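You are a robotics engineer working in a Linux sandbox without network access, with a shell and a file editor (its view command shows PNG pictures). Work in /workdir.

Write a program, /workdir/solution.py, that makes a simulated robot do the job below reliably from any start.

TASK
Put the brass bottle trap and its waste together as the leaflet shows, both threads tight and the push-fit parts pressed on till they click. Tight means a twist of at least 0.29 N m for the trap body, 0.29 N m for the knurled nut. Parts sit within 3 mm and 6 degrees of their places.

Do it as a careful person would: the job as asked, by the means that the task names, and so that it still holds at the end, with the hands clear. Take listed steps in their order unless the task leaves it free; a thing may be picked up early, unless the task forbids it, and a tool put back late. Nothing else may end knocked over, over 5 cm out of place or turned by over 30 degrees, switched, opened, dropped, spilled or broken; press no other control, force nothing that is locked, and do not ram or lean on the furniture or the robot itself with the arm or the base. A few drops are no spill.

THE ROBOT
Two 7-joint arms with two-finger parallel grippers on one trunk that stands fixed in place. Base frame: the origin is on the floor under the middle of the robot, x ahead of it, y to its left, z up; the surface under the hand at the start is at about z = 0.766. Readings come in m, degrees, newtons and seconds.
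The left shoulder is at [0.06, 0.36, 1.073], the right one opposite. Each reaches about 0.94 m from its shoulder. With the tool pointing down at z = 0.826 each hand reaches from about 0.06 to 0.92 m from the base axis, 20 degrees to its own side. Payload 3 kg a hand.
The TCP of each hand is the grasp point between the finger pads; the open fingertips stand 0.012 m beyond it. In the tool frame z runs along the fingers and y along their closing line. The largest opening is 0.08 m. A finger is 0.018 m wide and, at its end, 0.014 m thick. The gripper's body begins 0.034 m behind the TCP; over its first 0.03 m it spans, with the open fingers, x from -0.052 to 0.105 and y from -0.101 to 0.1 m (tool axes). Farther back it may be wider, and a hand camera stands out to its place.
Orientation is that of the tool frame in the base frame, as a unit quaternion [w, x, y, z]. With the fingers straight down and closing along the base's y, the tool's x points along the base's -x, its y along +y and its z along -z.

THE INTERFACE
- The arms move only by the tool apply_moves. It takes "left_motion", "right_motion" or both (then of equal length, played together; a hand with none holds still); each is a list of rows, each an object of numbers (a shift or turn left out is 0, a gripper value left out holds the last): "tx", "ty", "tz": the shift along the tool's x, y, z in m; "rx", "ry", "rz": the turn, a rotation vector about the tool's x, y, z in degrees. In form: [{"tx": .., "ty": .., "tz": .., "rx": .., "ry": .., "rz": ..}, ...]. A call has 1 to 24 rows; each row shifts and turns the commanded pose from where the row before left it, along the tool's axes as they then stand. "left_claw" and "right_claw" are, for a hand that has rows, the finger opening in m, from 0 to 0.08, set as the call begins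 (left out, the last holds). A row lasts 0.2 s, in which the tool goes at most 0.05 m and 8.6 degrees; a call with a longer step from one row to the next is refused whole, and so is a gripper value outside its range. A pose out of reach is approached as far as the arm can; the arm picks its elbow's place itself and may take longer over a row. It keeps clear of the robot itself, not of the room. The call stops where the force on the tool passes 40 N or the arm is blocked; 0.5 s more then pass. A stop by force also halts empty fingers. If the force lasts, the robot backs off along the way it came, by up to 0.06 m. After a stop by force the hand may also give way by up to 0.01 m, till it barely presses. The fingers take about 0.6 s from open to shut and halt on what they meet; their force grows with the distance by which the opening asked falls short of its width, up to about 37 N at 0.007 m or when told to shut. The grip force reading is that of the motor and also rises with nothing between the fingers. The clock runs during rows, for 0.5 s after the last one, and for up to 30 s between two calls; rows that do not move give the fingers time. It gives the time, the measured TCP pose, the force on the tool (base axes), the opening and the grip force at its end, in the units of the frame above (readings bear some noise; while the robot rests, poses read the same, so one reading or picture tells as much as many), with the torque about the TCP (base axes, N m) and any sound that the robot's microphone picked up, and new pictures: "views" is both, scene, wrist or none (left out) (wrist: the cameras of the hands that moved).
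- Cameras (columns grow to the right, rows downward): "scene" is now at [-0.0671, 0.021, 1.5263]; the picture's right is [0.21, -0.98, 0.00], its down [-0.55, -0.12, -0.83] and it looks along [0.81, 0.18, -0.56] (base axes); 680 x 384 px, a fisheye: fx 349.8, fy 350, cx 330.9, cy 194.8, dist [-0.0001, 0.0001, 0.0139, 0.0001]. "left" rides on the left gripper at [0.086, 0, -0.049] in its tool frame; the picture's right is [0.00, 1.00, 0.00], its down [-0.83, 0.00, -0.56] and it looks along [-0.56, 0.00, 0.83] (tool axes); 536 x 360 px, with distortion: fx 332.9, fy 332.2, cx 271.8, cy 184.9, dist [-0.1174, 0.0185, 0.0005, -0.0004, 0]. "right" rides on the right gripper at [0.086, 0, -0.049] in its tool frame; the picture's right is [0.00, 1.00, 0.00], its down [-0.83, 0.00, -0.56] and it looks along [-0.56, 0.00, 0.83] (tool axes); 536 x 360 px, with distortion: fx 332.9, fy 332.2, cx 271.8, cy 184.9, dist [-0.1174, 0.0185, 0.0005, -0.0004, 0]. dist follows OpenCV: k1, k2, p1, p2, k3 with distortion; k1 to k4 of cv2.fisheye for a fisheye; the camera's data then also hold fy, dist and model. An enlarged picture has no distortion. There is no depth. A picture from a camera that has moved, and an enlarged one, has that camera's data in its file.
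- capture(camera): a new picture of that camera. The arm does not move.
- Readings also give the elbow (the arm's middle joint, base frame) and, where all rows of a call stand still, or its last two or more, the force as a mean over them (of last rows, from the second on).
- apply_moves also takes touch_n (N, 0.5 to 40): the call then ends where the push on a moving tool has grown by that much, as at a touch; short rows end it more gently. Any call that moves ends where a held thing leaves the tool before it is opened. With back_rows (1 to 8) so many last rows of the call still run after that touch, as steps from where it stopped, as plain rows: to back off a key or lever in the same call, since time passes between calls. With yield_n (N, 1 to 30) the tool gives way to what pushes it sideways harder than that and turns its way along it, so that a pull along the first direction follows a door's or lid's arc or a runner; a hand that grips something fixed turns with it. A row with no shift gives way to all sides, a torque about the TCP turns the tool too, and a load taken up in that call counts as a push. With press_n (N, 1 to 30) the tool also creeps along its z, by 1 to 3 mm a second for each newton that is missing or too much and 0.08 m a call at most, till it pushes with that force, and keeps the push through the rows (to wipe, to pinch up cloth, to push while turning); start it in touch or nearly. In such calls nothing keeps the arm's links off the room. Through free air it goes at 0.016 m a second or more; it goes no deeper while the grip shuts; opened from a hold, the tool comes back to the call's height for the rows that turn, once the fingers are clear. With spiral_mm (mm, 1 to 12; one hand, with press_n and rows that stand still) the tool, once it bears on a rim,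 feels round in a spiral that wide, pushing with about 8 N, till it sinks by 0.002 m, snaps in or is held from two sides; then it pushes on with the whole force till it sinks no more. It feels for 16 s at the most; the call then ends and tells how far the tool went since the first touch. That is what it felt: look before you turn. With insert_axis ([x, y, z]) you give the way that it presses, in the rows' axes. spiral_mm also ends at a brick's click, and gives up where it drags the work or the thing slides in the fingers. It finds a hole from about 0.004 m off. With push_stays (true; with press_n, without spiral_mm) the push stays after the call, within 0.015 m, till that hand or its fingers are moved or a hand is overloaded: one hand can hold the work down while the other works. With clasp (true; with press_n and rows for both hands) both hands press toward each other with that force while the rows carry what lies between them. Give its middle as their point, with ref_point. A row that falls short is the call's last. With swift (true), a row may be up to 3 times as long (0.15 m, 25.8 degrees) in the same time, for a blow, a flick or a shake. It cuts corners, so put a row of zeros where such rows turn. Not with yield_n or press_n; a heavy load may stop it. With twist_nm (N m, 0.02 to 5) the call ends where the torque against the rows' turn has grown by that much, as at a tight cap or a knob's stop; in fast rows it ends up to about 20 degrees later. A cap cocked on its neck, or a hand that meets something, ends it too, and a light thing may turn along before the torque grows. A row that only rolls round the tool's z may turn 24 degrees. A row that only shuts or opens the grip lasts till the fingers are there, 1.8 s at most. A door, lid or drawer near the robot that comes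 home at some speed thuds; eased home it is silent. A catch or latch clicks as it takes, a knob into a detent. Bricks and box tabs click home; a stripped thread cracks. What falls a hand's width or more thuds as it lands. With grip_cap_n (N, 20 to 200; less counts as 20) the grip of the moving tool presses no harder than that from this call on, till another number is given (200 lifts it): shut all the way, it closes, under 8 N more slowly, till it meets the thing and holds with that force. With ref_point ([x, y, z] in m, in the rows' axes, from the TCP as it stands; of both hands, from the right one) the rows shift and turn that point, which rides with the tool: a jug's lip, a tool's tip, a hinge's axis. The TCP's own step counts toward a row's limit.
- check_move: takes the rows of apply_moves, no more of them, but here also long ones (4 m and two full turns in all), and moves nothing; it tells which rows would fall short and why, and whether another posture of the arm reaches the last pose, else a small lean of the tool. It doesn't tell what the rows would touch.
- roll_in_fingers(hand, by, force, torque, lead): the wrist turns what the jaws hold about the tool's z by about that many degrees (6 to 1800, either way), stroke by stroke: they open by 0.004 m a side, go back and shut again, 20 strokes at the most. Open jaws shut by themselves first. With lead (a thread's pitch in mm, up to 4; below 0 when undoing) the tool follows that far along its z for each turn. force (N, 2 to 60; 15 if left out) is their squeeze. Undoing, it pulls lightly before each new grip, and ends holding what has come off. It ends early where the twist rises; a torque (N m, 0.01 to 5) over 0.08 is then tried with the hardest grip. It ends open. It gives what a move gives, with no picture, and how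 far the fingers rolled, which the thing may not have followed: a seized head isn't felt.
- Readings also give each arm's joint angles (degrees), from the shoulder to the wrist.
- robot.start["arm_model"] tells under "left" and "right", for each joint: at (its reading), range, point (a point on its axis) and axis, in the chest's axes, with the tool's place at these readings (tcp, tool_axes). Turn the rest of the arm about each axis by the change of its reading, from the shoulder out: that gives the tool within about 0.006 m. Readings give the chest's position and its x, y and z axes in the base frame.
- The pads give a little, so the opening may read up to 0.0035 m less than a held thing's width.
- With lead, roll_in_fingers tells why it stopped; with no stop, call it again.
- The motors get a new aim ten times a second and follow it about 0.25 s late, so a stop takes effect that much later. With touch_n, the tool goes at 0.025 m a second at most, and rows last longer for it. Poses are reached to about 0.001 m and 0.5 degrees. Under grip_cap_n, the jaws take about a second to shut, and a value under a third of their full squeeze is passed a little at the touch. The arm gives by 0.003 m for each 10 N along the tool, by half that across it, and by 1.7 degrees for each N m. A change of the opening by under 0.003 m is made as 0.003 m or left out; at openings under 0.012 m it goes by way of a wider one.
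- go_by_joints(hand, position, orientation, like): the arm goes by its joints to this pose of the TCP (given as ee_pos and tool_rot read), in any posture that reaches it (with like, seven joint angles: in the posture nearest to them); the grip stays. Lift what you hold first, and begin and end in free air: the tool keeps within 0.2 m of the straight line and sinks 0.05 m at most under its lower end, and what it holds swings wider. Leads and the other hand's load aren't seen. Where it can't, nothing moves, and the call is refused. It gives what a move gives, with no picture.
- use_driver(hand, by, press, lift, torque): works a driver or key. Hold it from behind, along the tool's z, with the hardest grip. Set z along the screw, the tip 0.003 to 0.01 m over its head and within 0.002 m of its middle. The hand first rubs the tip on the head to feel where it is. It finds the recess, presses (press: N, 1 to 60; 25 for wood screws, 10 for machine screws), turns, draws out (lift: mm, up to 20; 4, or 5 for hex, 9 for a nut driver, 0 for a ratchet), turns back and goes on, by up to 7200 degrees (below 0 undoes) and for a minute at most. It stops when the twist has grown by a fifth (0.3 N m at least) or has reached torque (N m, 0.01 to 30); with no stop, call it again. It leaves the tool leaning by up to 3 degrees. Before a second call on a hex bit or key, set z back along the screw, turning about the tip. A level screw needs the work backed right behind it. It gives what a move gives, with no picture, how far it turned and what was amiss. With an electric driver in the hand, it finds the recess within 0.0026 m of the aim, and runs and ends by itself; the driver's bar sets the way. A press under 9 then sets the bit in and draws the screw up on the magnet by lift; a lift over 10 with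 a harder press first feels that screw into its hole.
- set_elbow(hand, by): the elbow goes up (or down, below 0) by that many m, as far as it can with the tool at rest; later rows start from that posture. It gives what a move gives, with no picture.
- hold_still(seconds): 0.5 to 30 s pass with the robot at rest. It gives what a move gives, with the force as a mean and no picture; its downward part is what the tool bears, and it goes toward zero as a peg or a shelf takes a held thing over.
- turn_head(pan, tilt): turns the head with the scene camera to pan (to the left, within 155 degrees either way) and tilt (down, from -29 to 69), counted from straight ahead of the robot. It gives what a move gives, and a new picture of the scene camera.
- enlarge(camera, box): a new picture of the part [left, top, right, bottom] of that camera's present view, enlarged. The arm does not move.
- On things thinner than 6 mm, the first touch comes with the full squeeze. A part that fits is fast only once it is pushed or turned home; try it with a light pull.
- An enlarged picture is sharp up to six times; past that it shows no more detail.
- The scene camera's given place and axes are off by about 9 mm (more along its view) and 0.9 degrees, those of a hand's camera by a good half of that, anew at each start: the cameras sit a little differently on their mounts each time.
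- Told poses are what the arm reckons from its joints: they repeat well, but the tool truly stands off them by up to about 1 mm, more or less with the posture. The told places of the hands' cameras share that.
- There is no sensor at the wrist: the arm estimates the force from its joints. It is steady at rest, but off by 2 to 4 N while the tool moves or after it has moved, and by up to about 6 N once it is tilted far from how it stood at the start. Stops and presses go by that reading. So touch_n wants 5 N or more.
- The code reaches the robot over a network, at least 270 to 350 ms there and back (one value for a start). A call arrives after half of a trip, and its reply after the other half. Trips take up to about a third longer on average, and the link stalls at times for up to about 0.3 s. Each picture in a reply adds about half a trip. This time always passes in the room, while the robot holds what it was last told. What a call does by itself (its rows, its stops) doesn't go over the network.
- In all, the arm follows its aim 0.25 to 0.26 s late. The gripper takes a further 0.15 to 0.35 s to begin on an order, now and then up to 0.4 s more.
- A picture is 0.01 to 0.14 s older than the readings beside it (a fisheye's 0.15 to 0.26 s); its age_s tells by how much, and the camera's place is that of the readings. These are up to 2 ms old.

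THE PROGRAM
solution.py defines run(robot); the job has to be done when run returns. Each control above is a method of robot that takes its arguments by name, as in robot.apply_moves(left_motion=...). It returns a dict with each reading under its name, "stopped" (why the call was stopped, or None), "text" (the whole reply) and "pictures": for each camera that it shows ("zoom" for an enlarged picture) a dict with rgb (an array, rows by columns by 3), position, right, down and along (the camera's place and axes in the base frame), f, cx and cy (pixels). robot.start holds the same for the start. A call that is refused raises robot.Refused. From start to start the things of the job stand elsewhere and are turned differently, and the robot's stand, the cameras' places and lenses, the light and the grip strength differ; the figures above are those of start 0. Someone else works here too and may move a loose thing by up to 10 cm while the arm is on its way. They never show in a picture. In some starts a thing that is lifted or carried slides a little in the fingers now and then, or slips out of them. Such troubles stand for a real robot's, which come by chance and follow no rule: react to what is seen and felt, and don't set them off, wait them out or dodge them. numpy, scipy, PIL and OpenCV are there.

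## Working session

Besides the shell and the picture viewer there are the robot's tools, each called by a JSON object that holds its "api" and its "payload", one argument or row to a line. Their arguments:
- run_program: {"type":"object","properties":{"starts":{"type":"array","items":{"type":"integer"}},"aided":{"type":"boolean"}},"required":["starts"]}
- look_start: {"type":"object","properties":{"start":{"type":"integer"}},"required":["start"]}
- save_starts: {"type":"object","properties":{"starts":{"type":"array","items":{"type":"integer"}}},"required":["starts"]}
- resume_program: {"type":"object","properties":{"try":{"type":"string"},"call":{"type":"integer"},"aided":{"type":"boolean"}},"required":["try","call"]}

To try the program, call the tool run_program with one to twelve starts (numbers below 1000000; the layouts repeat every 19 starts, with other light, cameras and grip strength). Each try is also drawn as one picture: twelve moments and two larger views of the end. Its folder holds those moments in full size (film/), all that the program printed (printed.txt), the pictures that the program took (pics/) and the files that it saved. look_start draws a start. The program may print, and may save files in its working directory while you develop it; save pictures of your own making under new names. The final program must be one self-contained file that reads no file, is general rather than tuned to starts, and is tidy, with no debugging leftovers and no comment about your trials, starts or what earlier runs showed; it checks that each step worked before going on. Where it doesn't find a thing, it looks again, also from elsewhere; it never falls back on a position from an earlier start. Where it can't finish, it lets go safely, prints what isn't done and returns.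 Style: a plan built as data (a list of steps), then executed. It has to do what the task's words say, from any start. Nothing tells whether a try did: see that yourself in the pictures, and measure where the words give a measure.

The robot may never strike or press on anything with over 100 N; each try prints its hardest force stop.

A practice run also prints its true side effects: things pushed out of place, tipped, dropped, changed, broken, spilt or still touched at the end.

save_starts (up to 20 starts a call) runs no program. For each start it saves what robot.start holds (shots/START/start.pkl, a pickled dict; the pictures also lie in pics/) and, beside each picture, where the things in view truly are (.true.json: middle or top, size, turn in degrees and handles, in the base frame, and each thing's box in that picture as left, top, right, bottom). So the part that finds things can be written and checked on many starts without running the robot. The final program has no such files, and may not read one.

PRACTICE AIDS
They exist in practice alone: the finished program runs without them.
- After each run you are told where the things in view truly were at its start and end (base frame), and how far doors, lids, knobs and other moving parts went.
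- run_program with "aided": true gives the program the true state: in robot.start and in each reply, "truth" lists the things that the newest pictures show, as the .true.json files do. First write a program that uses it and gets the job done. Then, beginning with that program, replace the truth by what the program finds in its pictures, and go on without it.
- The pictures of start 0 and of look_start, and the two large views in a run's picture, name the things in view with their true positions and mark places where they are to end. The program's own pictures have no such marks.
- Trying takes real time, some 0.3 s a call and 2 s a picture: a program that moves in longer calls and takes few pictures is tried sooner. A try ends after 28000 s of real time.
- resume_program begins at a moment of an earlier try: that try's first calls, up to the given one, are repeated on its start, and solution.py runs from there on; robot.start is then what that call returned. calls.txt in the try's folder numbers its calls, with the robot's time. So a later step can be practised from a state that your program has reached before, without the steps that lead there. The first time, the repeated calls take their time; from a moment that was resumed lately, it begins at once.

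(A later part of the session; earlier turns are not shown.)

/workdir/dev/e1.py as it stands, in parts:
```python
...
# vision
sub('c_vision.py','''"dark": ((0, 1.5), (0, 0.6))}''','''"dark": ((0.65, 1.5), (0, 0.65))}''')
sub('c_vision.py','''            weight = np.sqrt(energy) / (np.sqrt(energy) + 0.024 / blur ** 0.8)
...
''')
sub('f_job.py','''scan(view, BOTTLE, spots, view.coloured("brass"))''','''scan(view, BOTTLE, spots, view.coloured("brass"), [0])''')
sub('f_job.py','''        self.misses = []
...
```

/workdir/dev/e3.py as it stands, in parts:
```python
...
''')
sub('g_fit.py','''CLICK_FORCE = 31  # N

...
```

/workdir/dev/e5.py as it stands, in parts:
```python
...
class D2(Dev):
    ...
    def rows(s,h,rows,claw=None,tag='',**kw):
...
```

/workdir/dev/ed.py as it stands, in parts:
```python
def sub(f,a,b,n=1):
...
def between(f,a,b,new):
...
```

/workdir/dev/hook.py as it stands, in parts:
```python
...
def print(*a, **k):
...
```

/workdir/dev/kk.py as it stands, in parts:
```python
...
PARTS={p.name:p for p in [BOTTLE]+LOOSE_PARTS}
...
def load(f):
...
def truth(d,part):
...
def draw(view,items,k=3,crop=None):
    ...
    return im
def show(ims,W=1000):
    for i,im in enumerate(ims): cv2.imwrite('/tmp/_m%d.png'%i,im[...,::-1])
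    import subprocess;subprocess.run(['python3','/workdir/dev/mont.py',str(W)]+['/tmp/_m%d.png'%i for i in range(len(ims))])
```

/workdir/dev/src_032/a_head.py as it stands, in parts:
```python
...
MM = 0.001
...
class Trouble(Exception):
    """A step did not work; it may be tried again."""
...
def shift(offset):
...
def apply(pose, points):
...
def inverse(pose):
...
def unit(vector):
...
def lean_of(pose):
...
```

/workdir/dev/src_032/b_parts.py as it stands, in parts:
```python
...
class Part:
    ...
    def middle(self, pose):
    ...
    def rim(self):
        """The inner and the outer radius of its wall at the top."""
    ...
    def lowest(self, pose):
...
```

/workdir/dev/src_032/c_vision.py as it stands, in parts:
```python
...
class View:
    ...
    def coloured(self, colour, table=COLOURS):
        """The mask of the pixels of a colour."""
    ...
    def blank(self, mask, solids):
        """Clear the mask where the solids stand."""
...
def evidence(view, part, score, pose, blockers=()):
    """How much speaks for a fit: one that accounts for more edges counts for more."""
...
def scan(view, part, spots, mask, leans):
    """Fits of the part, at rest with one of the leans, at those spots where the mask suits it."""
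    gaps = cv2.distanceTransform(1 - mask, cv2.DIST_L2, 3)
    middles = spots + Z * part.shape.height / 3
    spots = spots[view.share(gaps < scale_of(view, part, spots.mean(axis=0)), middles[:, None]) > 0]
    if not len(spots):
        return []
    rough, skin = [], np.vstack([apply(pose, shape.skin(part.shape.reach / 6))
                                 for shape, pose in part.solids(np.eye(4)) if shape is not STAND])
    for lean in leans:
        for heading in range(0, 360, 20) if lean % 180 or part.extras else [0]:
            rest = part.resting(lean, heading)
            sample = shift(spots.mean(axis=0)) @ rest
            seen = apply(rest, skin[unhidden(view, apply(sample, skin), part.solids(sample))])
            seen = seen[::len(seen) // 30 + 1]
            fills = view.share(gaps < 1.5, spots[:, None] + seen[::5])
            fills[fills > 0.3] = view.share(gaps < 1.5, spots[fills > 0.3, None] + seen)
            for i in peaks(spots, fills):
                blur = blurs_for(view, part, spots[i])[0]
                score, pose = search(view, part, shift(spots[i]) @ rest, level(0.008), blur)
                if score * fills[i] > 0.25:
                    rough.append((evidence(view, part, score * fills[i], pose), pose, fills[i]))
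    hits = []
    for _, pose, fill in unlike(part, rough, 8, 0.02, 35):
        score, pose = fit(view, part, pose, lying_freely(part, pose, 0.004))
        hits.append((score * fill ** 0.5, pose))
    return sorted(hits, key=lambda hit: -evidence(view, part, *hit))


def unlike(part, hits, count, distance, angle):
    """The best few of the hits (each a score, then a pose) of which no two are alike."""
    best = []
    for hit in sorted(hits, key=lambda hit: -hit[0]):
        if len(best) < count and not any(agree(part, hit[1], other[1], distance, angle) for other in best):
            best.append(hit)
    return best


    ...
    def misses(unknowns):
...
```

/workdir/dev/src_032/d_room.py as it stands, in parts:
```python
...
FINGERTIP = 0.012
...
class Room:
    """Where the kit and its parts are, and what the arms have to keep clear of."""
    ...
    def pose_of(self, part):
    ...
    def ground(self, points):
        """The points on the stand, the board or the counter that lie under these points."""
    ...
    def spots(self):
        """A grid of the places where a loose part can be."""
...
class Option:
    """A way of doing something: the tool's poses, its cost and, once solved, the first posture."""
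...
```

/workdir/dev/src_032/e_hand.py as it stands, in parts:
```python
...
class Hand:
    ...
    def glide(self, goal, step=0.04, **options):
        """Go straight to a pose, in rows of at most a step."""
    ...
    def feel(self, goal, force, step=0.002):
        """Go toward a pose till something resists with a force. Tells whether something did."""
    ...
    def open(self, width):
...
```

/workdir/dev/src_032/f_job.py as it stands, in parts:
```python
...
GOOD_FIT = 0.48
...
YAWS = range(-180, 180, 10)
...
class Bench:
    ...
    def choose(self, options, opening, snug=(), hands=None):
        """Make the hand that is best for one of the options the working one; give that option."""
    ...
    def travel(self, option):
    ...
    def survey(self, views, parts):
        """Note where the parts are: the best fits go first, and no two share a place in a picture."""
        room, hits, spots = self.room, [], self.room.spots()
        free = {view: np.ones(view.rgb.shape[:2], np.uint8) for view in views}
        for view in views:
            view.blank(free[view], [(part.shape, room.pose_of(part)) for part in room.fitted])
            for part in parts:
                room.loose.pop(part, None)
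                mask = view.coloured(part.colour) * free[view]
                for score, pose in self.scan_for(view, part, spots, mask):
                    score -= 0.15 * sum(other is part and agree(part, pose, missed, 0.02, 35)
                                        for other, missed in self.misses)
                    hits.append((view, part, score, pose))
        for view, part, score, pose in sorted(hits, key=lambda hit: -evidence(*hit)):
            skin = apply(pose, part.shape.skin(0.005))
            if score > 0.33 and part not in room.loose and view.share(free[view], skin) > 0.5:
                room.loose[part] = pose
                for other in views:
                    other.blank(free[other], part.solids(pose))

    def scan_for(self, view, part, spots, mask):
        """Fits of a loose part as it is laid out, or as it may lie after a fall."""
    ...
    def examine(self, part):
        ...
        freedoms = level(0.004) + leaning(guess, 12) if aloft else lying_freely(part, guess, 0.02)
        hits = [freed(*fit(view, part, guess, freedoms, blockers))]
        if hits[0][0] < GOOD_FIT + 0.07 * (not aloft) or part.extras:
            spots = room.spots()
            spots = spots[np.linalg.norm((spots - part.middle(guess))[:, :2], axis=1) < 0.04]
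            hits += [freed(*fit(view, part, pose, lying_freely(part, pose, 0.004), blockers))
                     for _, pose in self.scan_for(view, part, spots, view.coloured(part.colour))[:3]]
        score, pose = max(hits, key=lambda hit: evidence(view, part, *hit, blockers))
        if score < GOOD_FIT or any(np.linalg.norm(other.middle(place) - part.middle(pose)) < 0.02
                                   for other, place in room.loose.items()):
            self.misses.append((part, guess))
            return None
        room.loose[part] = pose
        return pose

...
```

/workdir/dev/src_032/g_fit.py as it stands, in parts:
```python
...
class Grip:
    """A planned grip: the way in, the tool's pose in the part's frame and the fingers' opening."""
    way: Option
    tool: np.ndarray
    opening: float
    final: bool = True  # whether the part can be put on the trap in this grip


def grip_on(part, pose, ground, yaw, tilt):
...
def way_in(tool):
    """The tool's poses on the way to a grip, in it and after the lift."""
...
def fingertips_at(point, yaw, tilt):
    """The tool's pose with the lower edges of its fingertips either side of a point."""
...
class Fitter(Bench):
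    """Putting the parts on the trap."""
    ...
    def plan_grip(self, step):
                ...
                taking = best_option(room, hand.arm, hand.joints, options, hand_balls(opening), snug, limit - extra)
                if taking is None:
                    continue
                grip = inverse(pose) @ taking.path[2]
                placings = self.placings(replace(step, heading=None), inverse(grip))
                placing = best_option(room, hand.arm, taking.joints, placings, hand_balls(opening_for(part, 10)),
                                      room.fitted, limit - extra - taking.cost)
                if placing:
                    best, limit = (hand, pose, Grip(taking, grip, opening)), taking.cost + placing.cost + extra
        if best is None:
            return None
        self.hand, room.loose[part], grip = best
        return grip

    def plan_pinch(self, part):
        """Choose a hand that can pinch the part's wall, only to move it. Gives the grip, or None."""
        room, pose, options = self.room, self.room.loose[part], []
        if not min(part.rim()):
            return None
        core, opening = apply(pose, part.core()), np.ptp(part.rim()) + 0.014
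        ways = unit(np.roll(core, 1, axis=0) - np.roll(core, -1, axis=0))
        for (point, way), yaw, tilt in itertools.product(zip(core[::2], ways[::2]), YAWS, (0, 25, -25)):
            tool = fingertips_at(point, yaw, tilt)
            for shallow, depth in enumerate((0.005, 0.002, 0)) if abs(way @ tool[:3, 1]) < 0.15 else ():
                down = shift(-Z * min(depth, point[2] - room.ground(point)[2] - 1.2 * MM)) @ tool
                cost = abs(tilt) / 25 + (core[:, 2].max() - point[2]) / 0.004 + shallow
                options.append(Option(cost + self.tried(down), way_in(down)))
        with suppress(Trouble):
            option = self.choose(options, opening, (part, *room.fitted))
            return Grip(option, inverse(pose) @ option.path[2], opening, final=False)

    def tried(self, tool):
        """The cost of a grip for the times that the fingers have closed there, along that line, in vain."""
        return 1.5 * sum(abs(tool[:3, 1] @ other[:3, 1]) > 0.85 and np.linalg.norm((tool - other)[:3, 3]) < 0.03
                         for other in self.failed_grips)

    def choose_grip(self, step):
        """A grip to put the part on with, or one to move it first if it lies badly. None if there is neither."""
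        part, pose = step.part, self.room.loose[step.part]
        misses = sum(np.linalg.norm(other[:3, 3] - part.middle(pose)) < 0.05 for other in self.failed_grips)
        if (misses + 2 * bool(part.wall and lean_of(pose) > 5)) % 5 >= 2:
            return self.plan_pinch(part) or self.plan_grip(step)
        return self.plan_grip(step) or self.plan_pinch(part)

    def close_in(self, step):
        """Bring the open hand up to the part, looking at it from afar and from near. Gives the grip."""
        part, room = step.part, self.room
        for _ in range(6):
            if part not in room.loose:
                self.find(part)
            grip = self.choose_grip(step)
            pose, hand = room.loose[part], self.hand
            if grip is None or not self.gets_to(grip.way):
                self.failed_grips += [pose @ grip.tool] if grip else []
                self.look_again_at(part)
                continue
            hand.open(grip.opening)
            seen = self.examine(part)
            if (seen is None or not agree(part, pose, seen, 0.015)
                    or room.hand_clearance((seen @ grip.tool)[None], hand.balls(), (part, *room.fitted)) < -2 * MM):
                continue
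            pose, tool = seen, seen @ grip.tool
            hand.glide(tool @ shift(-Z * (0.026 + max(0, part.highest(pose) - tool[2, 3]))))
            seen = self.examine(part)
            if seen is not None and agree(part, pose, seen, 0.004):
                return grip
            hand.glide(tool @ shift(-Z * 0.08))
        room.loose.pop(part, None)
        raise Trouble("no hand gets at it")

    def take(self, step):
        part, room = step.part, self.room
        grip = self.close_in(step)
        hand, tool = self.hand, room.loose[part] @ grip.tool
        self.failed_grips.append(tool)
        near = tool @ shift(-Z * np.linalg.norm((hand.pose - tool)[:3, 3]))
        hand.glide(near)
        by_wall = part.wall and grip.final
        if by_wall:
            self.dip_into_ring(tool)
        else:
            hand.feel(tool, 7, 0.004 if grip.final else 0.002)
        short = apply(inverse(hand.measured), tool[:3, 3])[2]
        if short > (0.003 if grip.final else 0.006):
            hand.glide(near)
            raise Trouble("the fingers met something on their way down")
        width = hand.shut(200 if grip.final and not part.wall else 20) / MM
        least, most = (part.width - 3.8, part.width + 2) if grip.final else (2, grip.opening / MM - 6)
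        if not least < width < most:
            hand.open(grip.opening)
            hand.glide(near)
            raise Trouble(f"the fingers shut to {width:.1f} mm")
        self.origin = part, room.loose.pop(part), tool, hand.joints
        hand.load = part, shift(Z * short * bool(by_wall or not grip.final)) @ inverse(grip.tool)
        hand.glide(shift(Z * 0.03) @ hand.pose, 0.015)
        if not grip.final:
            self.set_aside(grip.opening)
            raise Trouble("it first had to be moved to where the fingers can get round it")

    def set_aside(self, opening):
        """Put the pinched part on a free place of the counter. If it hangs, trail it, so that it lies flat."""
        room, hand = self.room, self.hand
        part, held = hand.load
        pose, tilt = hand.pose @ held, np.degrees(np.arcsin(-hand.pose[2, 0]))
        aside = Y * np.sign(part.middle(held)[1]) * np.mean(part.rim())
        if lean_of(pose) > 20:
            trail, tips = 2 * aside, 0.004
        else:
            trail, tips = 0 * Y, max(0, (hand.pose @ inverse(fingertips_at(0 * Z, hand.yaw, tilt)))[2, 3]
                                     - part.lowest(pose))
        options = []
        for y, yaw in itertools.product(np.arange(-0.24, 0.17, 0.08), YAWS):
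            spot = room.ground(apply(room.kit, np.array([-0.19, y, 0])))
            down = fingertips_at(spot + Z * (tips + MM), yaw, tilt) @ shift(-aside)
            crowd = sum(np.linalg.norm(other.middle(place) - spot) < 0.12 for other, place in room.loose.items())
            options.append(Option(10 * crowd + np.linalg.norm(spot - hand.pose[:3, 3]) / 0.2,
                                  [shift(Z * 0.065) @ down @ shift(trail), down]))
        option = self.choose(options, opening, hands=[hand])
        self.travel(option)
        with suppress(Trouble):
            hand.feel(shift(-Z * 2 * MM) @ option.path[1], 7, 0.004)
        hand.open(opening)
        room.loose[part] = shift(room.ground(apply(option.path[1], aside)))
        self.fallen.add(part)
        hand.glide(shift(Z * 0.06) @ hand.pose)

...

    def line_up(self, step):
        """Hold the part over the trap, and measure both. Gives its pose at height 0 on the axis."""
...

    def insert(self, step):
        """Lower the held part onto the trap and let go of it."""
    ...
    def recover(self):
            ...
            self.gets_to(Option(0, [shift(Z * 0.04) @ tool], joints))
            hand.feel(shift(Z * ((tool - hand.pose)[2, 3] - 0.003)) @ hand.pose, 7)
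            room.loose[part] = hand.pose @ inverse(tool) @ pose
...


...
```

```bash
cd /workdir/dev; cat > /tmp/e2.py <<'E'
import sys; sys.path.insert(0,'/workdir/dev')
from ed import *
G='g_fit.py'
sub(G,'''    opening: float
    final: bool = True  # whether the part can be put on the trap in this grip
''','''    opening: float
    by_wall: bool
    final: bool  # whether the part can be put on the trap in this grip
''')
sub(G,'''                    best, limit = (hand, pose, Grip(taking, grip, opening)), taking.cost + placing.cost + extra
''','''                    best = hand, pose, Grip(taking, grip, opening, by_wall=bool(part.wall), final=True)
                    limit = taking.cost + placing.cost + extra
''')
between(G,'''    def plan_pinch(self, part):''','''    def tried(''','''    def plan_pinch(self, step):
        """Choose a hand that can pinch the part's wall, only to move it. Gives the grip, or None."""
        part, room, options = step.part, self.room, []
        core = apply(room.loose[part], part.core())
        ways = unit(np.roll(core, 1, axis=0) - np.roll(core, -1, axis=0))
        for (point, way), yaw, tilt in itertools.product(zip(core[::2], ways[::2]), YAWS, (0, 25, -25)):
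            tool = fingertips_at(point, yaw, tilt)
            for shallow, depth in enumerate((0.005, 0.002, 0)) if abs(way @ tool[:3, 1]) < 0.15 else ():
                down = shift(-Z * min(depth, point[2] - room.ground(point)[2] - 1.5 * MM)) @ tool
                cost = abs(tilt) / 25 + (core[:, 2].max() - point[2]) / 0.004 + shallow
                options.append(Option(cost + self.tried(down), way_in(down)))
        if min(part.rim()):
            return self.grip_to_move(part, options, np.ptp(part.rim()) + 0.014, by_wall=True)

    def plan_clasp(self, step):
        """Choose a hand that can take the part across its middle, only to move it. Gives the grip, or None."""
        part, room, options = step.part, self.room, []
        pose = room.loose[part]
        point = part.middle(pose)
        point[2] = max(point[2] - 0.01, room.ground(point)[2] + 2 * MM)
        for yaw, tilt in itertools.product(YAWS, (0, 25, -25)):
            tool = fingertips_at(point, yaw, tilt)
            skew = np.sin(2 * np.arccos(np.clip(tool[:3, 1] @ pose[:3, 2], -1, 1))) ** 2
            options.append(Option(abs(tilt) / 25 + 4 * skew + self.tried(tool), way_in(tool)))
        if not part.wall:
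            return self.grip_to_move(part, options, min(0.08, 2 * part.shape.reach + 0.01), by_wall=False)

    def grip_to_move(self, part, options, opening, by_wall):
        with suppress(Trouble):
            option = self.choose(options, opening, (part, *self.room.fitted))
            return Grip(option, inverse(self.room.loose[part]) @ option.path[2], opening, by_wall, final=False)

''')
between(G,'''        if (misses + 2 * bool''','''    def close_in''','''        plans = [self.plan_grip, self.plan_pinch, self.plan_clasp]
        first = (misses // 2 + bool(part.wall and lean_of(pose) > 5)) % len(plans)
        return next(filter(None, (plan(step) for plan in plans[first:] + plans[:first])), None)

''')
sub(G,'''        room.loose.pop(part, None)
        raise Trouble("no hand gets at it")''','''        if part in room.loose:
            self.misses.append((part, room.loose.pop(part)))
        raise Trouble("no hand gets at it")''')
sub(G,'''        by_wall = part.wall and grip.final
        if by_wall:
''','''        if grip.by_wall and grip.final:
''')
sub(G,'''short * bool(by_wall or not grip.final))''','''short * grip.by_wall)''')
sub(G,'''self.set_aside(grip.opening)''','''self.set_aside(grip)''')
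between(G,'''    def set_aside(self, opening):''','''    def line_up(''','''    def set_aside(self, grip):
        """Put the held part on a free place of the counter, its top toward the robot.

        One that hangs by its wall is trailed, so that it comes to lie flat.
        """
        room, hand = self.room, self.hand
        part, held = hand.load
        pose, tilt = hand.pose @ held, np.degrees(np.arcsin(-hand.pose[2, 0]))
        aside = Y * np.sign(part.middle(held)[1]) * np.mean(part.rim()) * grip.by_wall
        trail, tips = 0 * Y, (hand.pose @ inverse(fingertips_at(0 * Z, hand.yaw, tilt)))[2, 3] - part.lowest(pose)
        if grip.by_wall and lean_of(pose) > 20:
            trail, tips = 2 * aside, 0.003
        options = []
        for y, yaw in itertools.product(np.arange(-0.24, 0.17, 0.08), YAWS):
            spot = room.ground(apply(room.kit, np.array([-0.19, y, 0])))
            down = fingertips_at(spot + Z * max(tips, 2 * MM), yaw, tilt) @ shift(-aside)
            crowd = sum(np.linalg.norm(other.middle(place) - spot) < 0.12 for other, place in room.loose.items())
            facing = 0 if grip.by_wall else 2 + 2 * (down @ held)[0, 2]
            options.append(Option(10 * crowd + facing + np.linalg.norm(spot - hand.pose[:3, 3]) / 0.2,
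                                  [shift(Z * 0.065) @ down @ shift(trail), down]))
        option = self.choose(options, grip.opening, hands=[hand])
        self.travel(option)
        with suppress(Trouble):
            hand.feel(option.path[1], 7, 0.004)
        hand.open(grip.opening)
        room.loose[part] = shift(room.ground(apply(option.path[1], aside))) if grip.by_wall else hand.pose @ held
        self.fallen.add(part)
        hand.glide(shift(Z * 0.06) @ hand.pose)

    def dip_into_ring(self, tool):
        """Put a finger into a ring: down to the peg that centres it, or else to just over the ground."""
        tips = apply(tool, Z * FINGERTIP)
        depth = np.clip((tips - self.room.ground(tips))[2] - 2 * MM, 0, 0.005)
        self.hand.feel(shift(Z * 0.003) @ tool, 7, 0.004)
        self.hand.feel(shift(-Z * depth) @ tool, 7, 0.0015)

''')
sub(G,'''((tool - hand.pose)[2, 3] - 0.003)) @ hand.pose, 7)''','''(tool - hand.pose)[2, 3]) @ hand.pose, 7)''')
sub('f_job.py','''        if score < GOOD_FIT or any(np.linalg.norm(other.middle(place) - part.middle(pose)) < 0.02
                                   for other, place in room.loose.items()):''','''        if score < GOOD_FIT or any(np.linalg.norm(other.middle(place) - part.middle(pose)) < 0.02
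                                   for other, place in room.loose.items() if other.colour == part.colour):''')
V='c_vision.py'
sub(V,'''                if score * fills[i] > 0.25:''','''                if score * fills[i] > 0.25 and not edge_on(view, part, pose):''')
sub(V,'''        hits.append((score * fill ** 0.5, pose))
''','''        if not edge_on(view, part, pose):
            hits.append((score * fill ** 0.5, pose))
''')
sub(V,'''def unlike(part''','''def edge_on(view, part, pose):
    """Whether a flat part would show only its edge, for which any straight edge can be taken."""
    return part.shape.height < 0.01 and abs(unit(part.middle(pose) - view.eye) @ pose[:3, 2]) < 0.25


def unlike(part''')
E
python3 /tmp/e2.py; cat > t_sur.py <<'E'
from kk import *
import sys,time
cv2.setNumThreads(1)
run,first,name=sys.argv[1],int(sys.argv[2]),sys.argv[3]
fs=[f for f in sorted(glob.glob('/workdir/runs/%s/k*_survey.pkl'%run)) if int(f[-15:-11])>first][:4]
part=[p for n,p in PARTS.items() if name in n][0];rows=[];ims=[]
for f in fs:
    d=load(f);v=d['view'];st=d['state'];t=truth(d,part)
    b=Fitter.__new__(Fitter);b.room=Room(st['kit']);b.room.fitted={PARTS[a]:T for a,T in st['fitted'].items()};b.fallen={part}
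    free=np.ones(v.rgb.shape[:2],np.uint8);v.blank(free,[(p.shape,b.room.pose_of(p)) for p in b.room.fitted])
    hs=b.scan_for(v,part,b.room.spots(),v.coloured(part.colour)*free)
    for s,T in hs:
        if s>.3: rows.append((evidence(v,part,s,T),s,part.middle(T)*1e3,lean_of(T),f[-15:-11]))
    ims.append(draw(v,[(part,T,[]) for s,T in hs if s>.33][:6] or [(part,shift(st['kit'][:3,3]),[])],1))
print(run,name,'TRUE',t and (t['centre'],t['tilt']))
for r in sorted(rows,key=lambda r:-r[0])[:8]: print('  ev %.0f s %.2f %s l%.0f %s'%r)
if 'show' in sys.argv: show(ims,1000)
E
(python3 t_sur.py 032_start309 186 white show; python3 t_sur.py 032_start304 278 black) > /tmp/a.txt & (python3 t_sur.py 032_start308 75 white; python3 t_sur.py 031_start228 57 black); wait; cat /tmp/a.txt
```

```text
032_start308 white TRUE ([0.546, -0.109, 0.785], 166)
  ev 29 s 0.42 [ 532.18 -104.64  803.9 ] l80 0081
  ev 21 s 0.36 [ 543.86 -107.28  789.41] l24 0079
  ev 19 s 0.37 [689.89 377.28 780.41] l24 0078
  ev 11 s 0.32 [715.48 390.72 780.41] l24 0078
  ev 11 s 0.33 [715.33 387.54 780.41] l24 0080
031_start228 black TRUE None
  ev 76 s 0.64 [557.73 212.26 777.8 ] l0 0059
  ev 68 s 0.67 [557.84 212.2  777.8 ] l0 0062
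  ev 68 s 0.58 [536.   205.64 801.94] l80 0059
  ev 66 s 0.65 [558.14 211.77 777.8 ] l0 0061
  ev 63 s 0.62 [536.35 205.86 801.94] l80 0062
  ev 61 s 0.61 [535.98 205.87 801.94] l80 0061
  ev 50 s 0.56 [534.34 204.75 801.94] l80 0062
  ev 16 s 0.35 [599.59 362.48 792.94] l80 0061
032_start309 white TRUE ([0.66, -0.164, 0.784], 167)
  ev 53 s 0.55 [ 638.33 -158.81  804.5 ] l80 0193
  ev 53 s 0.50 [ 637.81 -158.94  804.5 ] l80 0191
  ev 38 s 0.48 [ 666.03 -165.23  778.8 ] l0 0193
  ev 33 s 0.47 [487.83  93.26 781.01] l24 0190
  ev 21 s 0.37 [808.53 328.48 781.01] l24 0190
032_start304 black TRUE ([0.546, 0.232, 0.784], 14)
  ev 71 s 0.60 [535.66 225.8  787.74] l24 0281
  ev 64 s 0.63 [536.76 226.63 787.74] l24 0283
  ev 58 s 0.54 [522.42 219.92 801.44] l80 0281
  ev 55 s 0.58 [523.19 220.67 801.44] l80 0283
  ev 45 s 0.48 [525.54 221.62 801.44] l80 0281
  ev 37 s 0.48 [526.1  222.85 801.44] l80 0283
  ev 16 s 0.35 [594.59 356.11 792.44] l80 0283
  ev 15 s 0.35 [601.37 358.04 778.74] l24 0283
```

View /workdir/pics/s.png

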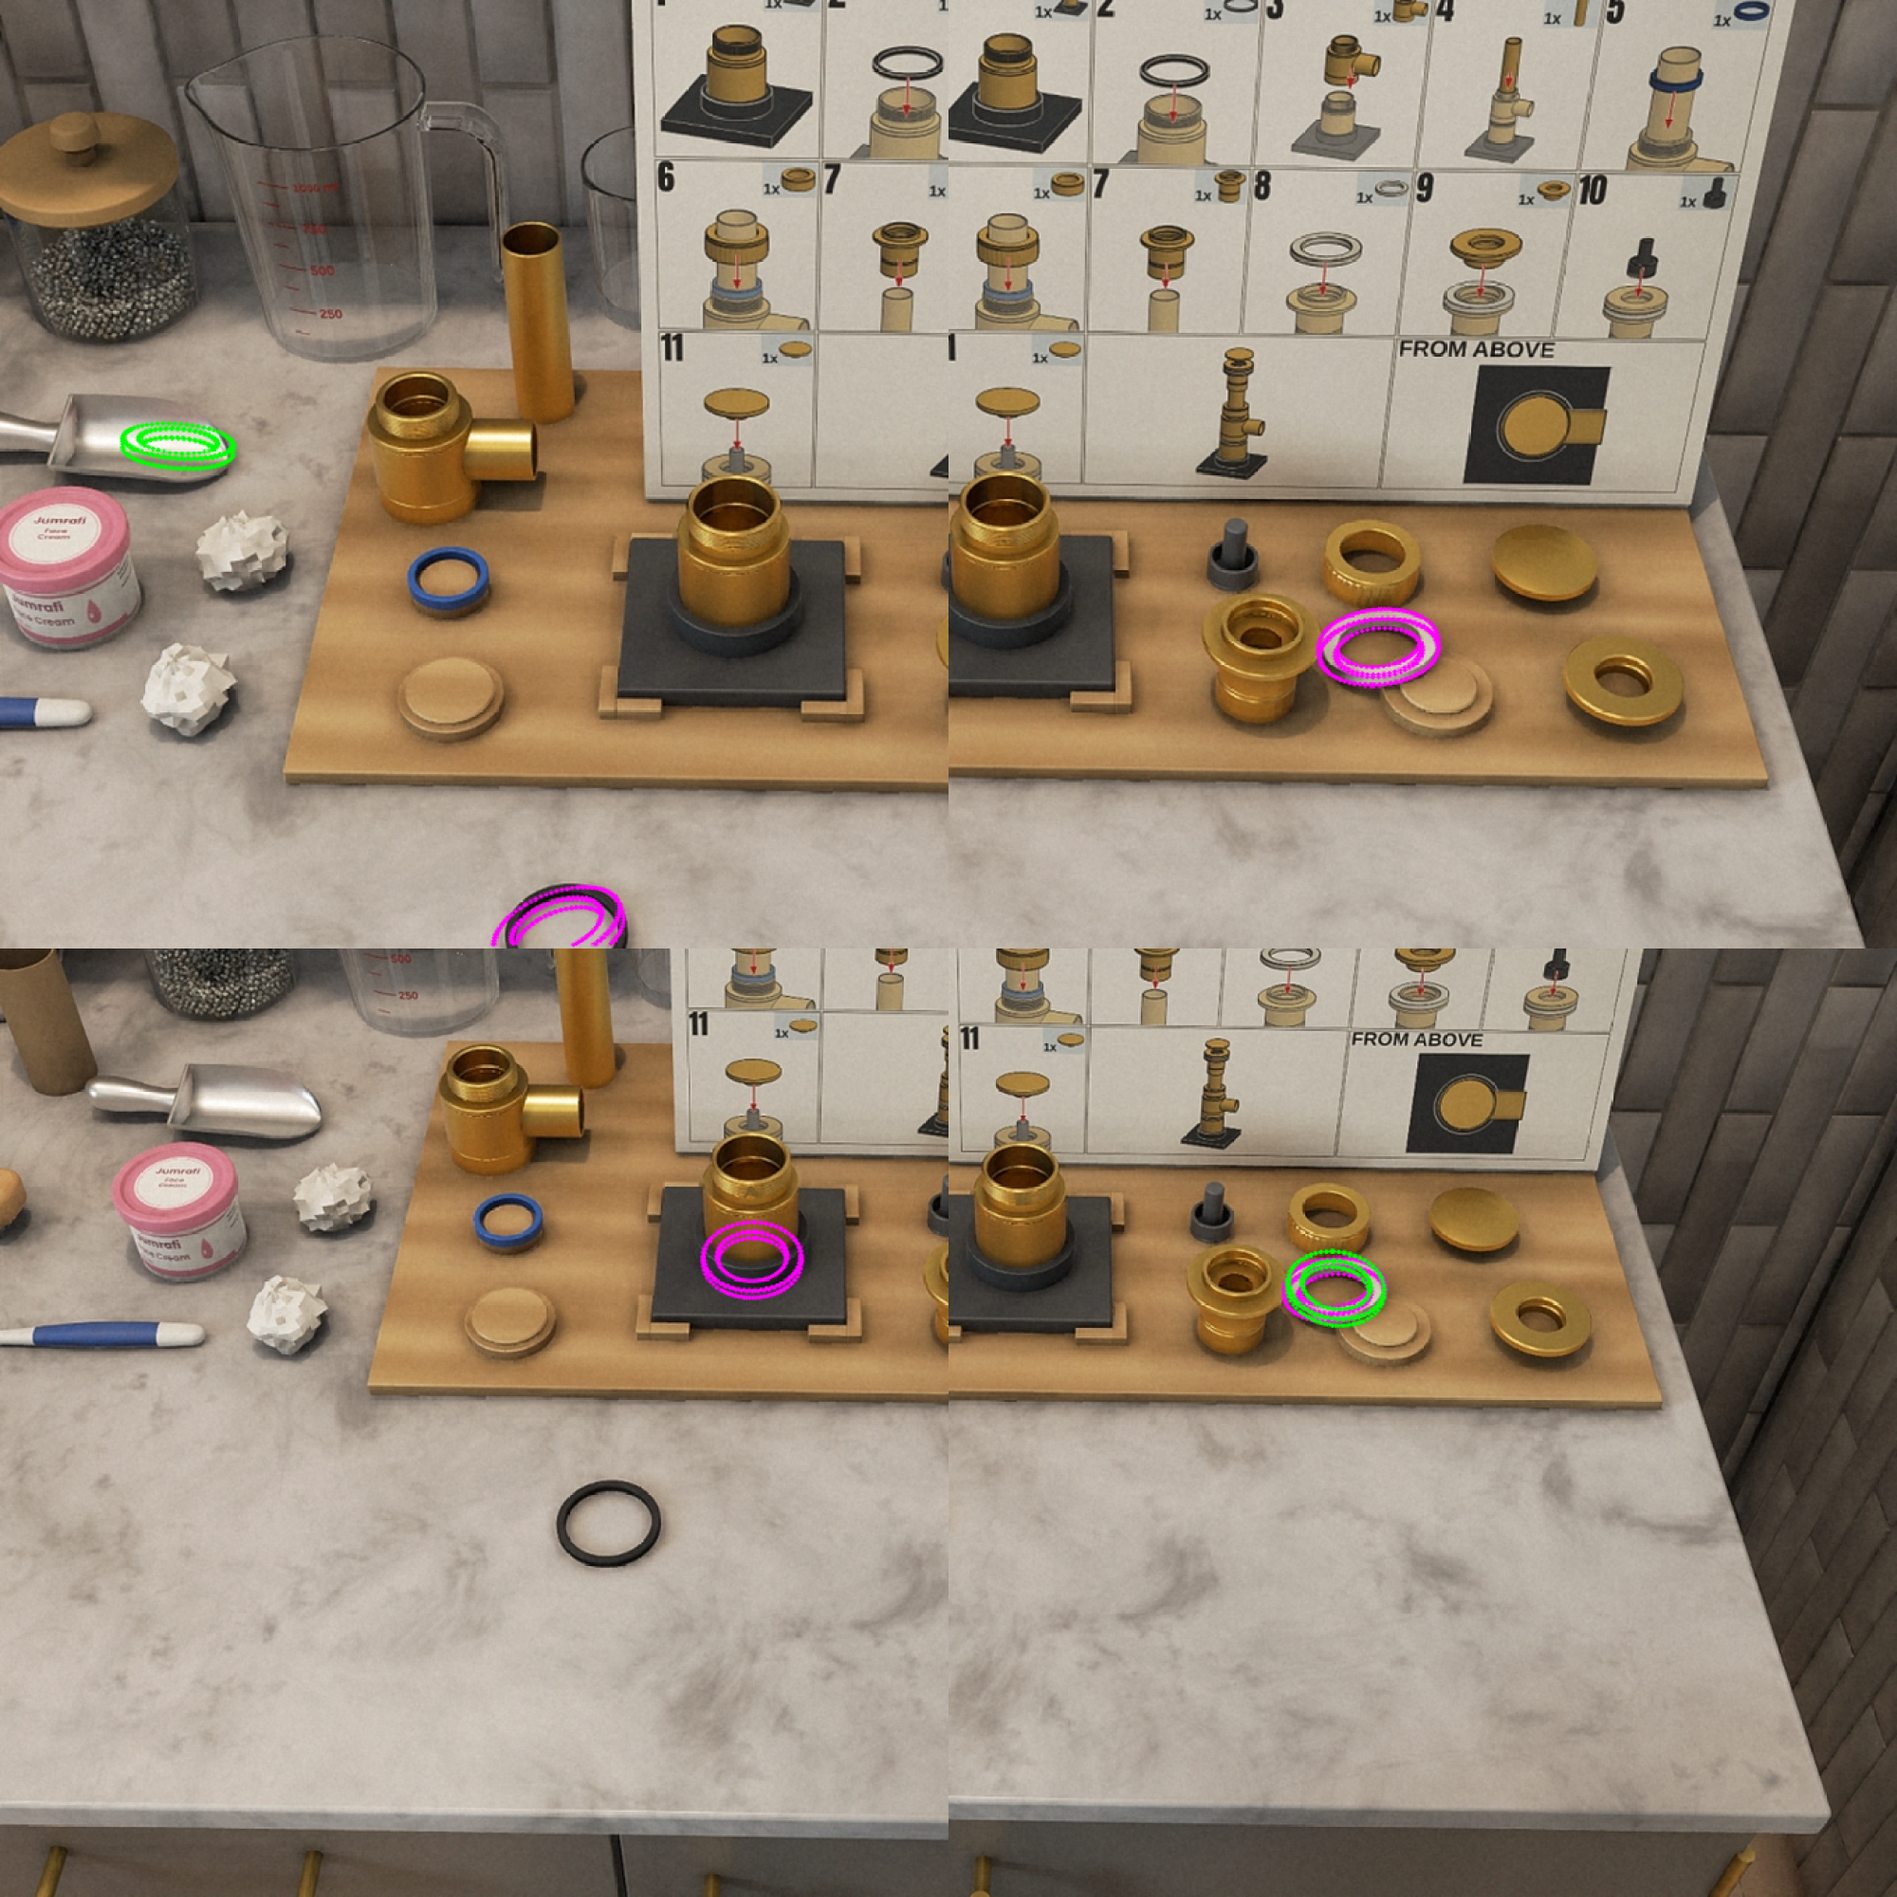

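```bash
cd /workdir/src; wc -l *.py; cat build.sh; cat a_head.py b_parts.py
```

```text
   73 a_head.py
  197 b_parts.py
  288 c_vision.py
  262 d_room.py
  145 e_hand.py
  282 f_job.py
  445 g_fit.py
  103 h_screw.py
   95 i_plan.py
 1890 total
#!/bin/bash
# build.sh [dev files...] -> /workdir/solution.py
cd /workdir; cat src/[a-i]_*.py > solution.py
for f in "$@"; do echo >> solution.py; cat dev/$f >> solution.py; done
python3 -m py_compile solution.py && wc -l solution.py
"""Put the brass bottle trap and its waste together as the leaflet shows.

The job is the list PLAN at the end of this file. Every part is found by fitting its
outline to the camera pictures, and every arm pose is checked for reach and clearance
before the arm goes there. Lengths are in m unless marked mm, angles are in degrees,
and a pose is a 4 x 4 matrix in the base frame.
"""
import itertools
from contextlib import suppress
from dataclasses import dataclass, replace

import cv2
import numpy as np
from scipy.optimize import least_squares
from scipy.spatial.transform import Rotation

MM = 0.001
X, Y, Z = np.eye(3)


class Trouble(Exception):
    """A step did not work; it may be tried again."""


# ---------------------------------------------------------------- poses

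def shift(offset):
    pose = np.eye(4)
    pose[:3, 3] = offset
    return pose


def turn(rotation, about=(0, 0, 0)):
    """The turn by a rotation vector about a point."""
    pose = np.eye(4)
    pose[:3, :3] = Rotation.from_rotvec(rotation, degrees=True).as_matrix()
    pose[:3, 3] = about - pose[:3, :3] @ about
    return pose


def apply(pose, points):
    return (points.reshape(-1, 3) @ pose[:3, :3].T + pose[:3, 3]).reshape(points.shape)


def inverse(pose):
    return np.linalg.inv(pose)


def unit(vector):
    return vector / np.linalg.norm(vector, axis=-1, keepdims=True)


def rotation_of(pose):
    return Rotation.from_matrix(pose[:3, :3]).as_rotvec(degrees=True)


def lean_of(pose):
    return np.degrees(np.arccos(np.clip(pose[2, 2], -1, 1)))


def heading_of(vector):
    return np.degrees(np.arctan2(vector[1], vector[0]))


def wrapped(angle):
    return (angle + 180) % 360 - 180


def tool_pose(position, yaw=0.0, tilt=0.0):
    """Fingers down and the camera behind them; a tilt swings the fingers forward."""
    return shift(position) @ turn(Z * yaw) @ turn(Y * (180 - tilt))


# ---------------------------------------------------------------- the parts

def circle(radius, step):
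    """Directions to points that lie a step apart on a circle."""
    angle = np.arange(0, 2 * np.pi, step / radius)
    return np.array([np.cos(angle), np.sin(angle), 0 * angle]).T


class Turned:
    """A round solid, from its section: (radius, height[, chamfer]) in mm, anticlockwise."""

    def __init__(self, section, lines=()):
        corners = np.array([corner[:2] for corner in section], float)
        points = []
        for i, corner in enumerate(corners):
            back, on = corners[i - 1] - corner, corners[(i + 1) % len(corners)] - corner
            chamfer = section[i][2] if len(section[i]) > 2 else 0.5
            if chamfer and corner[0] and back[0] * on[1] < back[1] * on[0]:
                points += [corner + chamfer * unit(back), corner + chamfer * unit(on)]
            else:
                points.append(corner)
        points = np.array(points)
        self.section = points * MM
        self.circles = [c * MM for c in np.array([*points, *lines]) if c[0]]
        self.radius, self.height = self.section.max(axis=0)
        self.centre, self.reach = Z * self.height / 2, np.hypot(self.radius, self.height / 2)
        mask = np.zeros((int(self.height * 1e4) + 200, int(self.radius * 1e4) + 100), np.uint8)
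        cv2.fillPoly(mask, [np.round(points * 10 + [0, 100]).astype(np.int32)], 1)
        self.mask = cv2.erode(mask, np.ones((3, 3))).astype(bool)
        self.field = cv2.distanceTransform(1 - mask, cv2.DIST_L2, 5) * MM / 10

    def cells(self, points):
        """The nearest cells of the section's grid, and how far off that grid the points are."""
        across = np.sqrt(points[..., 0] ** 2 + points[..., 1] ** 2) * 1e4 + 0.5
        up = points[..., 2] * 1e4 + 100.5
        columns, rows = np.minimum(across, self.mask.shape[1] - 1), np.clip(up, 0, len(self.mask) - 1)
        return (rows.astype(int), columns.astype(int)), (across - columns, up - rows)

    def holds(self, points):
        return self.mask[self.cells(points)[0]]

    def distance(self, points):
        cells, (across, up) = self.cells(points)
        return np.sqrt(self.field[cells] ** 2 + (across ** 2 + up ** 2) * (MM / 10) ** 2)

    def skin(self, step):
        """Points all over its surface."""
        circles = []
        for one, other in zip(self.section, np.roll(self.section, -1, axis=0)):
            count = int(np.linalg.norm(other - one) / step + 0.8)
            circles += [one + (other - one) * (i + 0.5) / count for i in range(count)]
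        return np.vstack([circle(radius, step) * radius + Z * height
                          for radius, height in circles if radius])

    def edges(self, eye, step):
        """Points on the circles and on the flanks seen from eye, with their tangents."""
        points, tangents = [], []
        for radius, height in self.circles:
            ways = circle(radius, step)
            points.append(ways * radius + Z * height)
            tangents.append(ways[:, [1, 0, 2]] * [-1, 1, 0])
        for (radius, low), (other, high) in zip(self.section, np.roll(self.section, -1, axis=0)):
            if radius == other and high > low + step and np.hypot(*eye[:2]) > radius > 0:
                heights = np.arange(low + step / 2, high, step / 2)[:, None]
                for side in (1, -1):
                    angle = np.arctan2(eye[1], eye[0]) + side * np.arccos(radius / np.hypot(*eye[:2]))
                    points.append(radius * (np.cos(angle) * X + np.sin(angle) * Y) + heights * Z)
                    tangents.append(np.ones_like(heights) * Z)
        return np.vstack(points), np.vstack(tangents)


class Block:
    """A box, from its extents along x, y and z in mm."""

    def __init__(self, *extents):
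        self.low, self.high = np.array(extents).T * MM
        self.centre, self.reach = (self.low + self.high) / 2, np.linalg.norm(self.high - self.low) / 2

    def holds(self, points):
        return ((points > self.low) & (points < self.high - MM / 5)).all(axis=-1)

    def distance(self, points):
        beyond = np.maximum(self.low - points, points - self.high)
        return np.linalg.norm(np.maximum(beyond, 0), axis=-1) + np.minimum(beyond.max(axis=-1), 0)

    def skin(self, step):
        """Points all over its surface."""
        ticks = [np.linspace(a, b, int((b - a) / step) + 2) for a, b in zip(self.low, self.high)]
        points = np.array(list(itertools.product(*ticks)))
        return points[((points == self.low) | (points == self.high)).any(axis=1)]

    def edges(self, eye, step):
        """Points on the edges of its top face, with their tangents."""
        points, tangents = [], []
        for axis, way in enumerate((X, Y)):
            along = np.arange(0, self.high[axis] - self.low[axis], step)[:, None]
            points += [self.high - along * way, np.r_[self.low[:2], self.high[2]] + along * way]
            tangents += [np.ones_like(along) * way] * 2
        return np.vstack(points), np.vstack(tangents)


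@dataclass(eq=False)
class Part:
    """A part of the kit. Its frame has the origin in its foot and z along its axis. Sizes in mm."""
    name: str
    shape: Turned
    colour: str
    seat: float = 0         # height of its foot over the board in the finished trap
    pinch: float = 0        # height at which the fingers take it
    width: float = 0        # its width there
    tips: float = 0         # height under which the fingertips may not reach
    wall: float = 0         # for a soft ring, which is taken by its wall: the wall's radius
    ledge: tuple = (0, 0)   # to press it down: the fingers' opening and the height they bear on
    pedestal: float = 0     # height of the pedestal it is laid out on
    rests: tuple = ()       # leans at which it can come to rest other than upright
    falls: tuple = ()       # further leans at which it may come to lie after a fall
    hooks: tuple = ()       # for a ring: leans at which it may hook on the trap's rim
    reversible: bool = False
    extras: tuple = ()      # pieces that are not round about its axis, each a shape and a pose

    def solids(self, pose):
        return [(self.shape, pose)] + [(shape, pose @ place) for shape, place in self.extras]

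    def middle(self, pose):
        return apply(pose, self.shape.centre)

    def resting(self, lean, heading):
        """Its pose when it lies on the plane z = 0 with its middle over the origin."""
        pose = turn(Z * heading) @ turn(Y * lean) @ shift(-self.shape.centre)
        return shift(-Z * self.lowest(pose)) @ pose

    def rim(self):
        """The inner and the outer radius of its wall at the top."""
        radii = self.shape.section[self.shape.section[:, 1] > self.shape.height - 3.5 * MM, 0]
        return radii.min(), radii.max()

    def core(self):
        """Points on a circle through the middle of that wall."""
        return circle(1, np.pi / 18) * np.mean(self.rim()) + Z * (self.shape.height - 3 * MM)

    def lowest(self, pose):
        return pose[2, 3] + (self.shape.section @ [-np.hypot(*pose[:2, 2]), pose[2, 2]]).min()

    def highest(self, pose):
        return pose[2, 3] + (self.shape.section @ [np.hypot(*pose[:2, 2]), pose[2, 2]]).max()


def ring(inner, outer, height, mouth=0.9):
    return Turned([(inner, 0, mouth), (outer, 0), (outer, height), (inner, height)])


RING = dict(pedestal=8, falls=(24, 50, 80), hooks=(12, 24, 36, 50, 65, 80))
STAND = Block((-55, 55), (-55, 55), (0, 9.8))
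BOTTLE = Part(
    "bottle", Turned([(0, 9.8), (32.6, 9.8, 0), (32.6, 26.5), (26.7, 26.5), (26.7, 66.2), (21, 66.2),
                      (21, 72.5), (21.7, 72.5, 0), (21.7, 83), (18.8, 83, 1), (18.8, 26, 0), (0, 26)],
                     lines=[(26.7, 61.8), (18.8, 65.4)]),
    "brass", extras=[(STAND, np.eye(4))])
BLACK_SEAL = Part(
    "black seal", ring(22.3, 26.7, 5), "dark",
    seat=66, pinch=4, width=4.9, tips=2.8, wall=23.6, ledge=(45.4, 5), **RING)
BODY = Part(
    "trap body", Turned([(22.3, 0), (26.7, 0), (26.7, 52), (20.4, 52), (20.4, 66), (16.2, 66, 1.3),
                         (16.2, 12, 0), (22.3, 12)], lines=[(26.7, 13), (26.7, 48.5)]),
    "brass", seat=71, pinch=61, width=40.8, tips=54.5, ledge=(28, 66), falls=(15,),
    extras=[(ring(13, 15.5, 36, 0.5), shift([0.0215, 0, 0.0315]) @ turn(Y * 90))])
TUBE = Part(
    "inlet tube", Turned([(15, 0, 0), (15.7, 0, 0.3), (15.7, 110, 0.3), (15, 110, 0)]), "brass",
    seat=93, pinch=100, width=31.4, tips=70, ledge=(18, 110), rests=(90,), reversible=True)
WASHER = Part(
    "blue washer", ring(16.3, 20.1, 6.8, 0.8), "blue",
    seat=137, pinch=4, width=39.4, tips=0.8, ledge=(33.4, 7), **RING)
NUT = Part(
    "knurled nut", Turned([(20.9, 0), (24.7, 0), (24.7, 19), (16.3, 19, 0.9), (16.3, 16, 0),
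                           (20.9, 16)]),
    "brass", seat=128, pinch=11, width=49.4, tips=3.5, ledge=(36, 19), rests=(90,), falls=(22, 158, 180))
WASTE = Part(
    "waste body", Turned([(16.2, 0), (19.3, 0), (19.3, 40), (28.7, 40), (28.7, 44), (19.6, 44),
                          (19.6, 50), (16.7, 50, 0.7), (16.7, 38), (9.7, 38), (9.7, 16, 0), (16.2, 16)],
                         lines=[(19.3, 16), (19.3, 18.5)]),
    "brass", seat=187, pinch=42, width=57.4, tips=28, ledge=(24, 50), rests=(77,), falls=(15, 180))
WHITE_SEAL = Part(
    "white seal", ring(20.1, 28.7, 6), "white",
    seat=231, pinch=5, width=8.9, tips=2.8, wall=23.6, ledge=(42, 6), **RING)
FLANGE = Part(
    "flange", Turned([(13.7, 0), (16.4, 0), (16.4, 12), (28.7, 12), (28.7, 18, 1), (13.7, 18, 1)]),
    "brass", seat=225, pinch=15, width=57.4, tips=6, ledge=(28, 18), rests=(44,), falls=(15, 30, 158, 180))
CATCHER = Part(
    "hair catcher", Turned([(0, 0), (13.2, 0), (13.2, 14), (11.5, 14, 0), (11.5, 2), (6, 2), (6, 36),
                            (0, 36)]),
    "dark", seat=225, pinch=31, width=12, tips=21, ledge=(0, 36), rests=(108,))
DOME = Part(
    "dome", Turned([(6.4, 0), (10.4, 0), (10.4, 10), (27.2, 10), (27.2, 14.5, 0), (0, 17), (0, 10),
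                    (6.4, 10)]),
    "brass", seat=251, pinch=12, width=53.8, tips=3, ledge=(0, 17), rests=(31,), falls=(15, 54, 158, 180))
```

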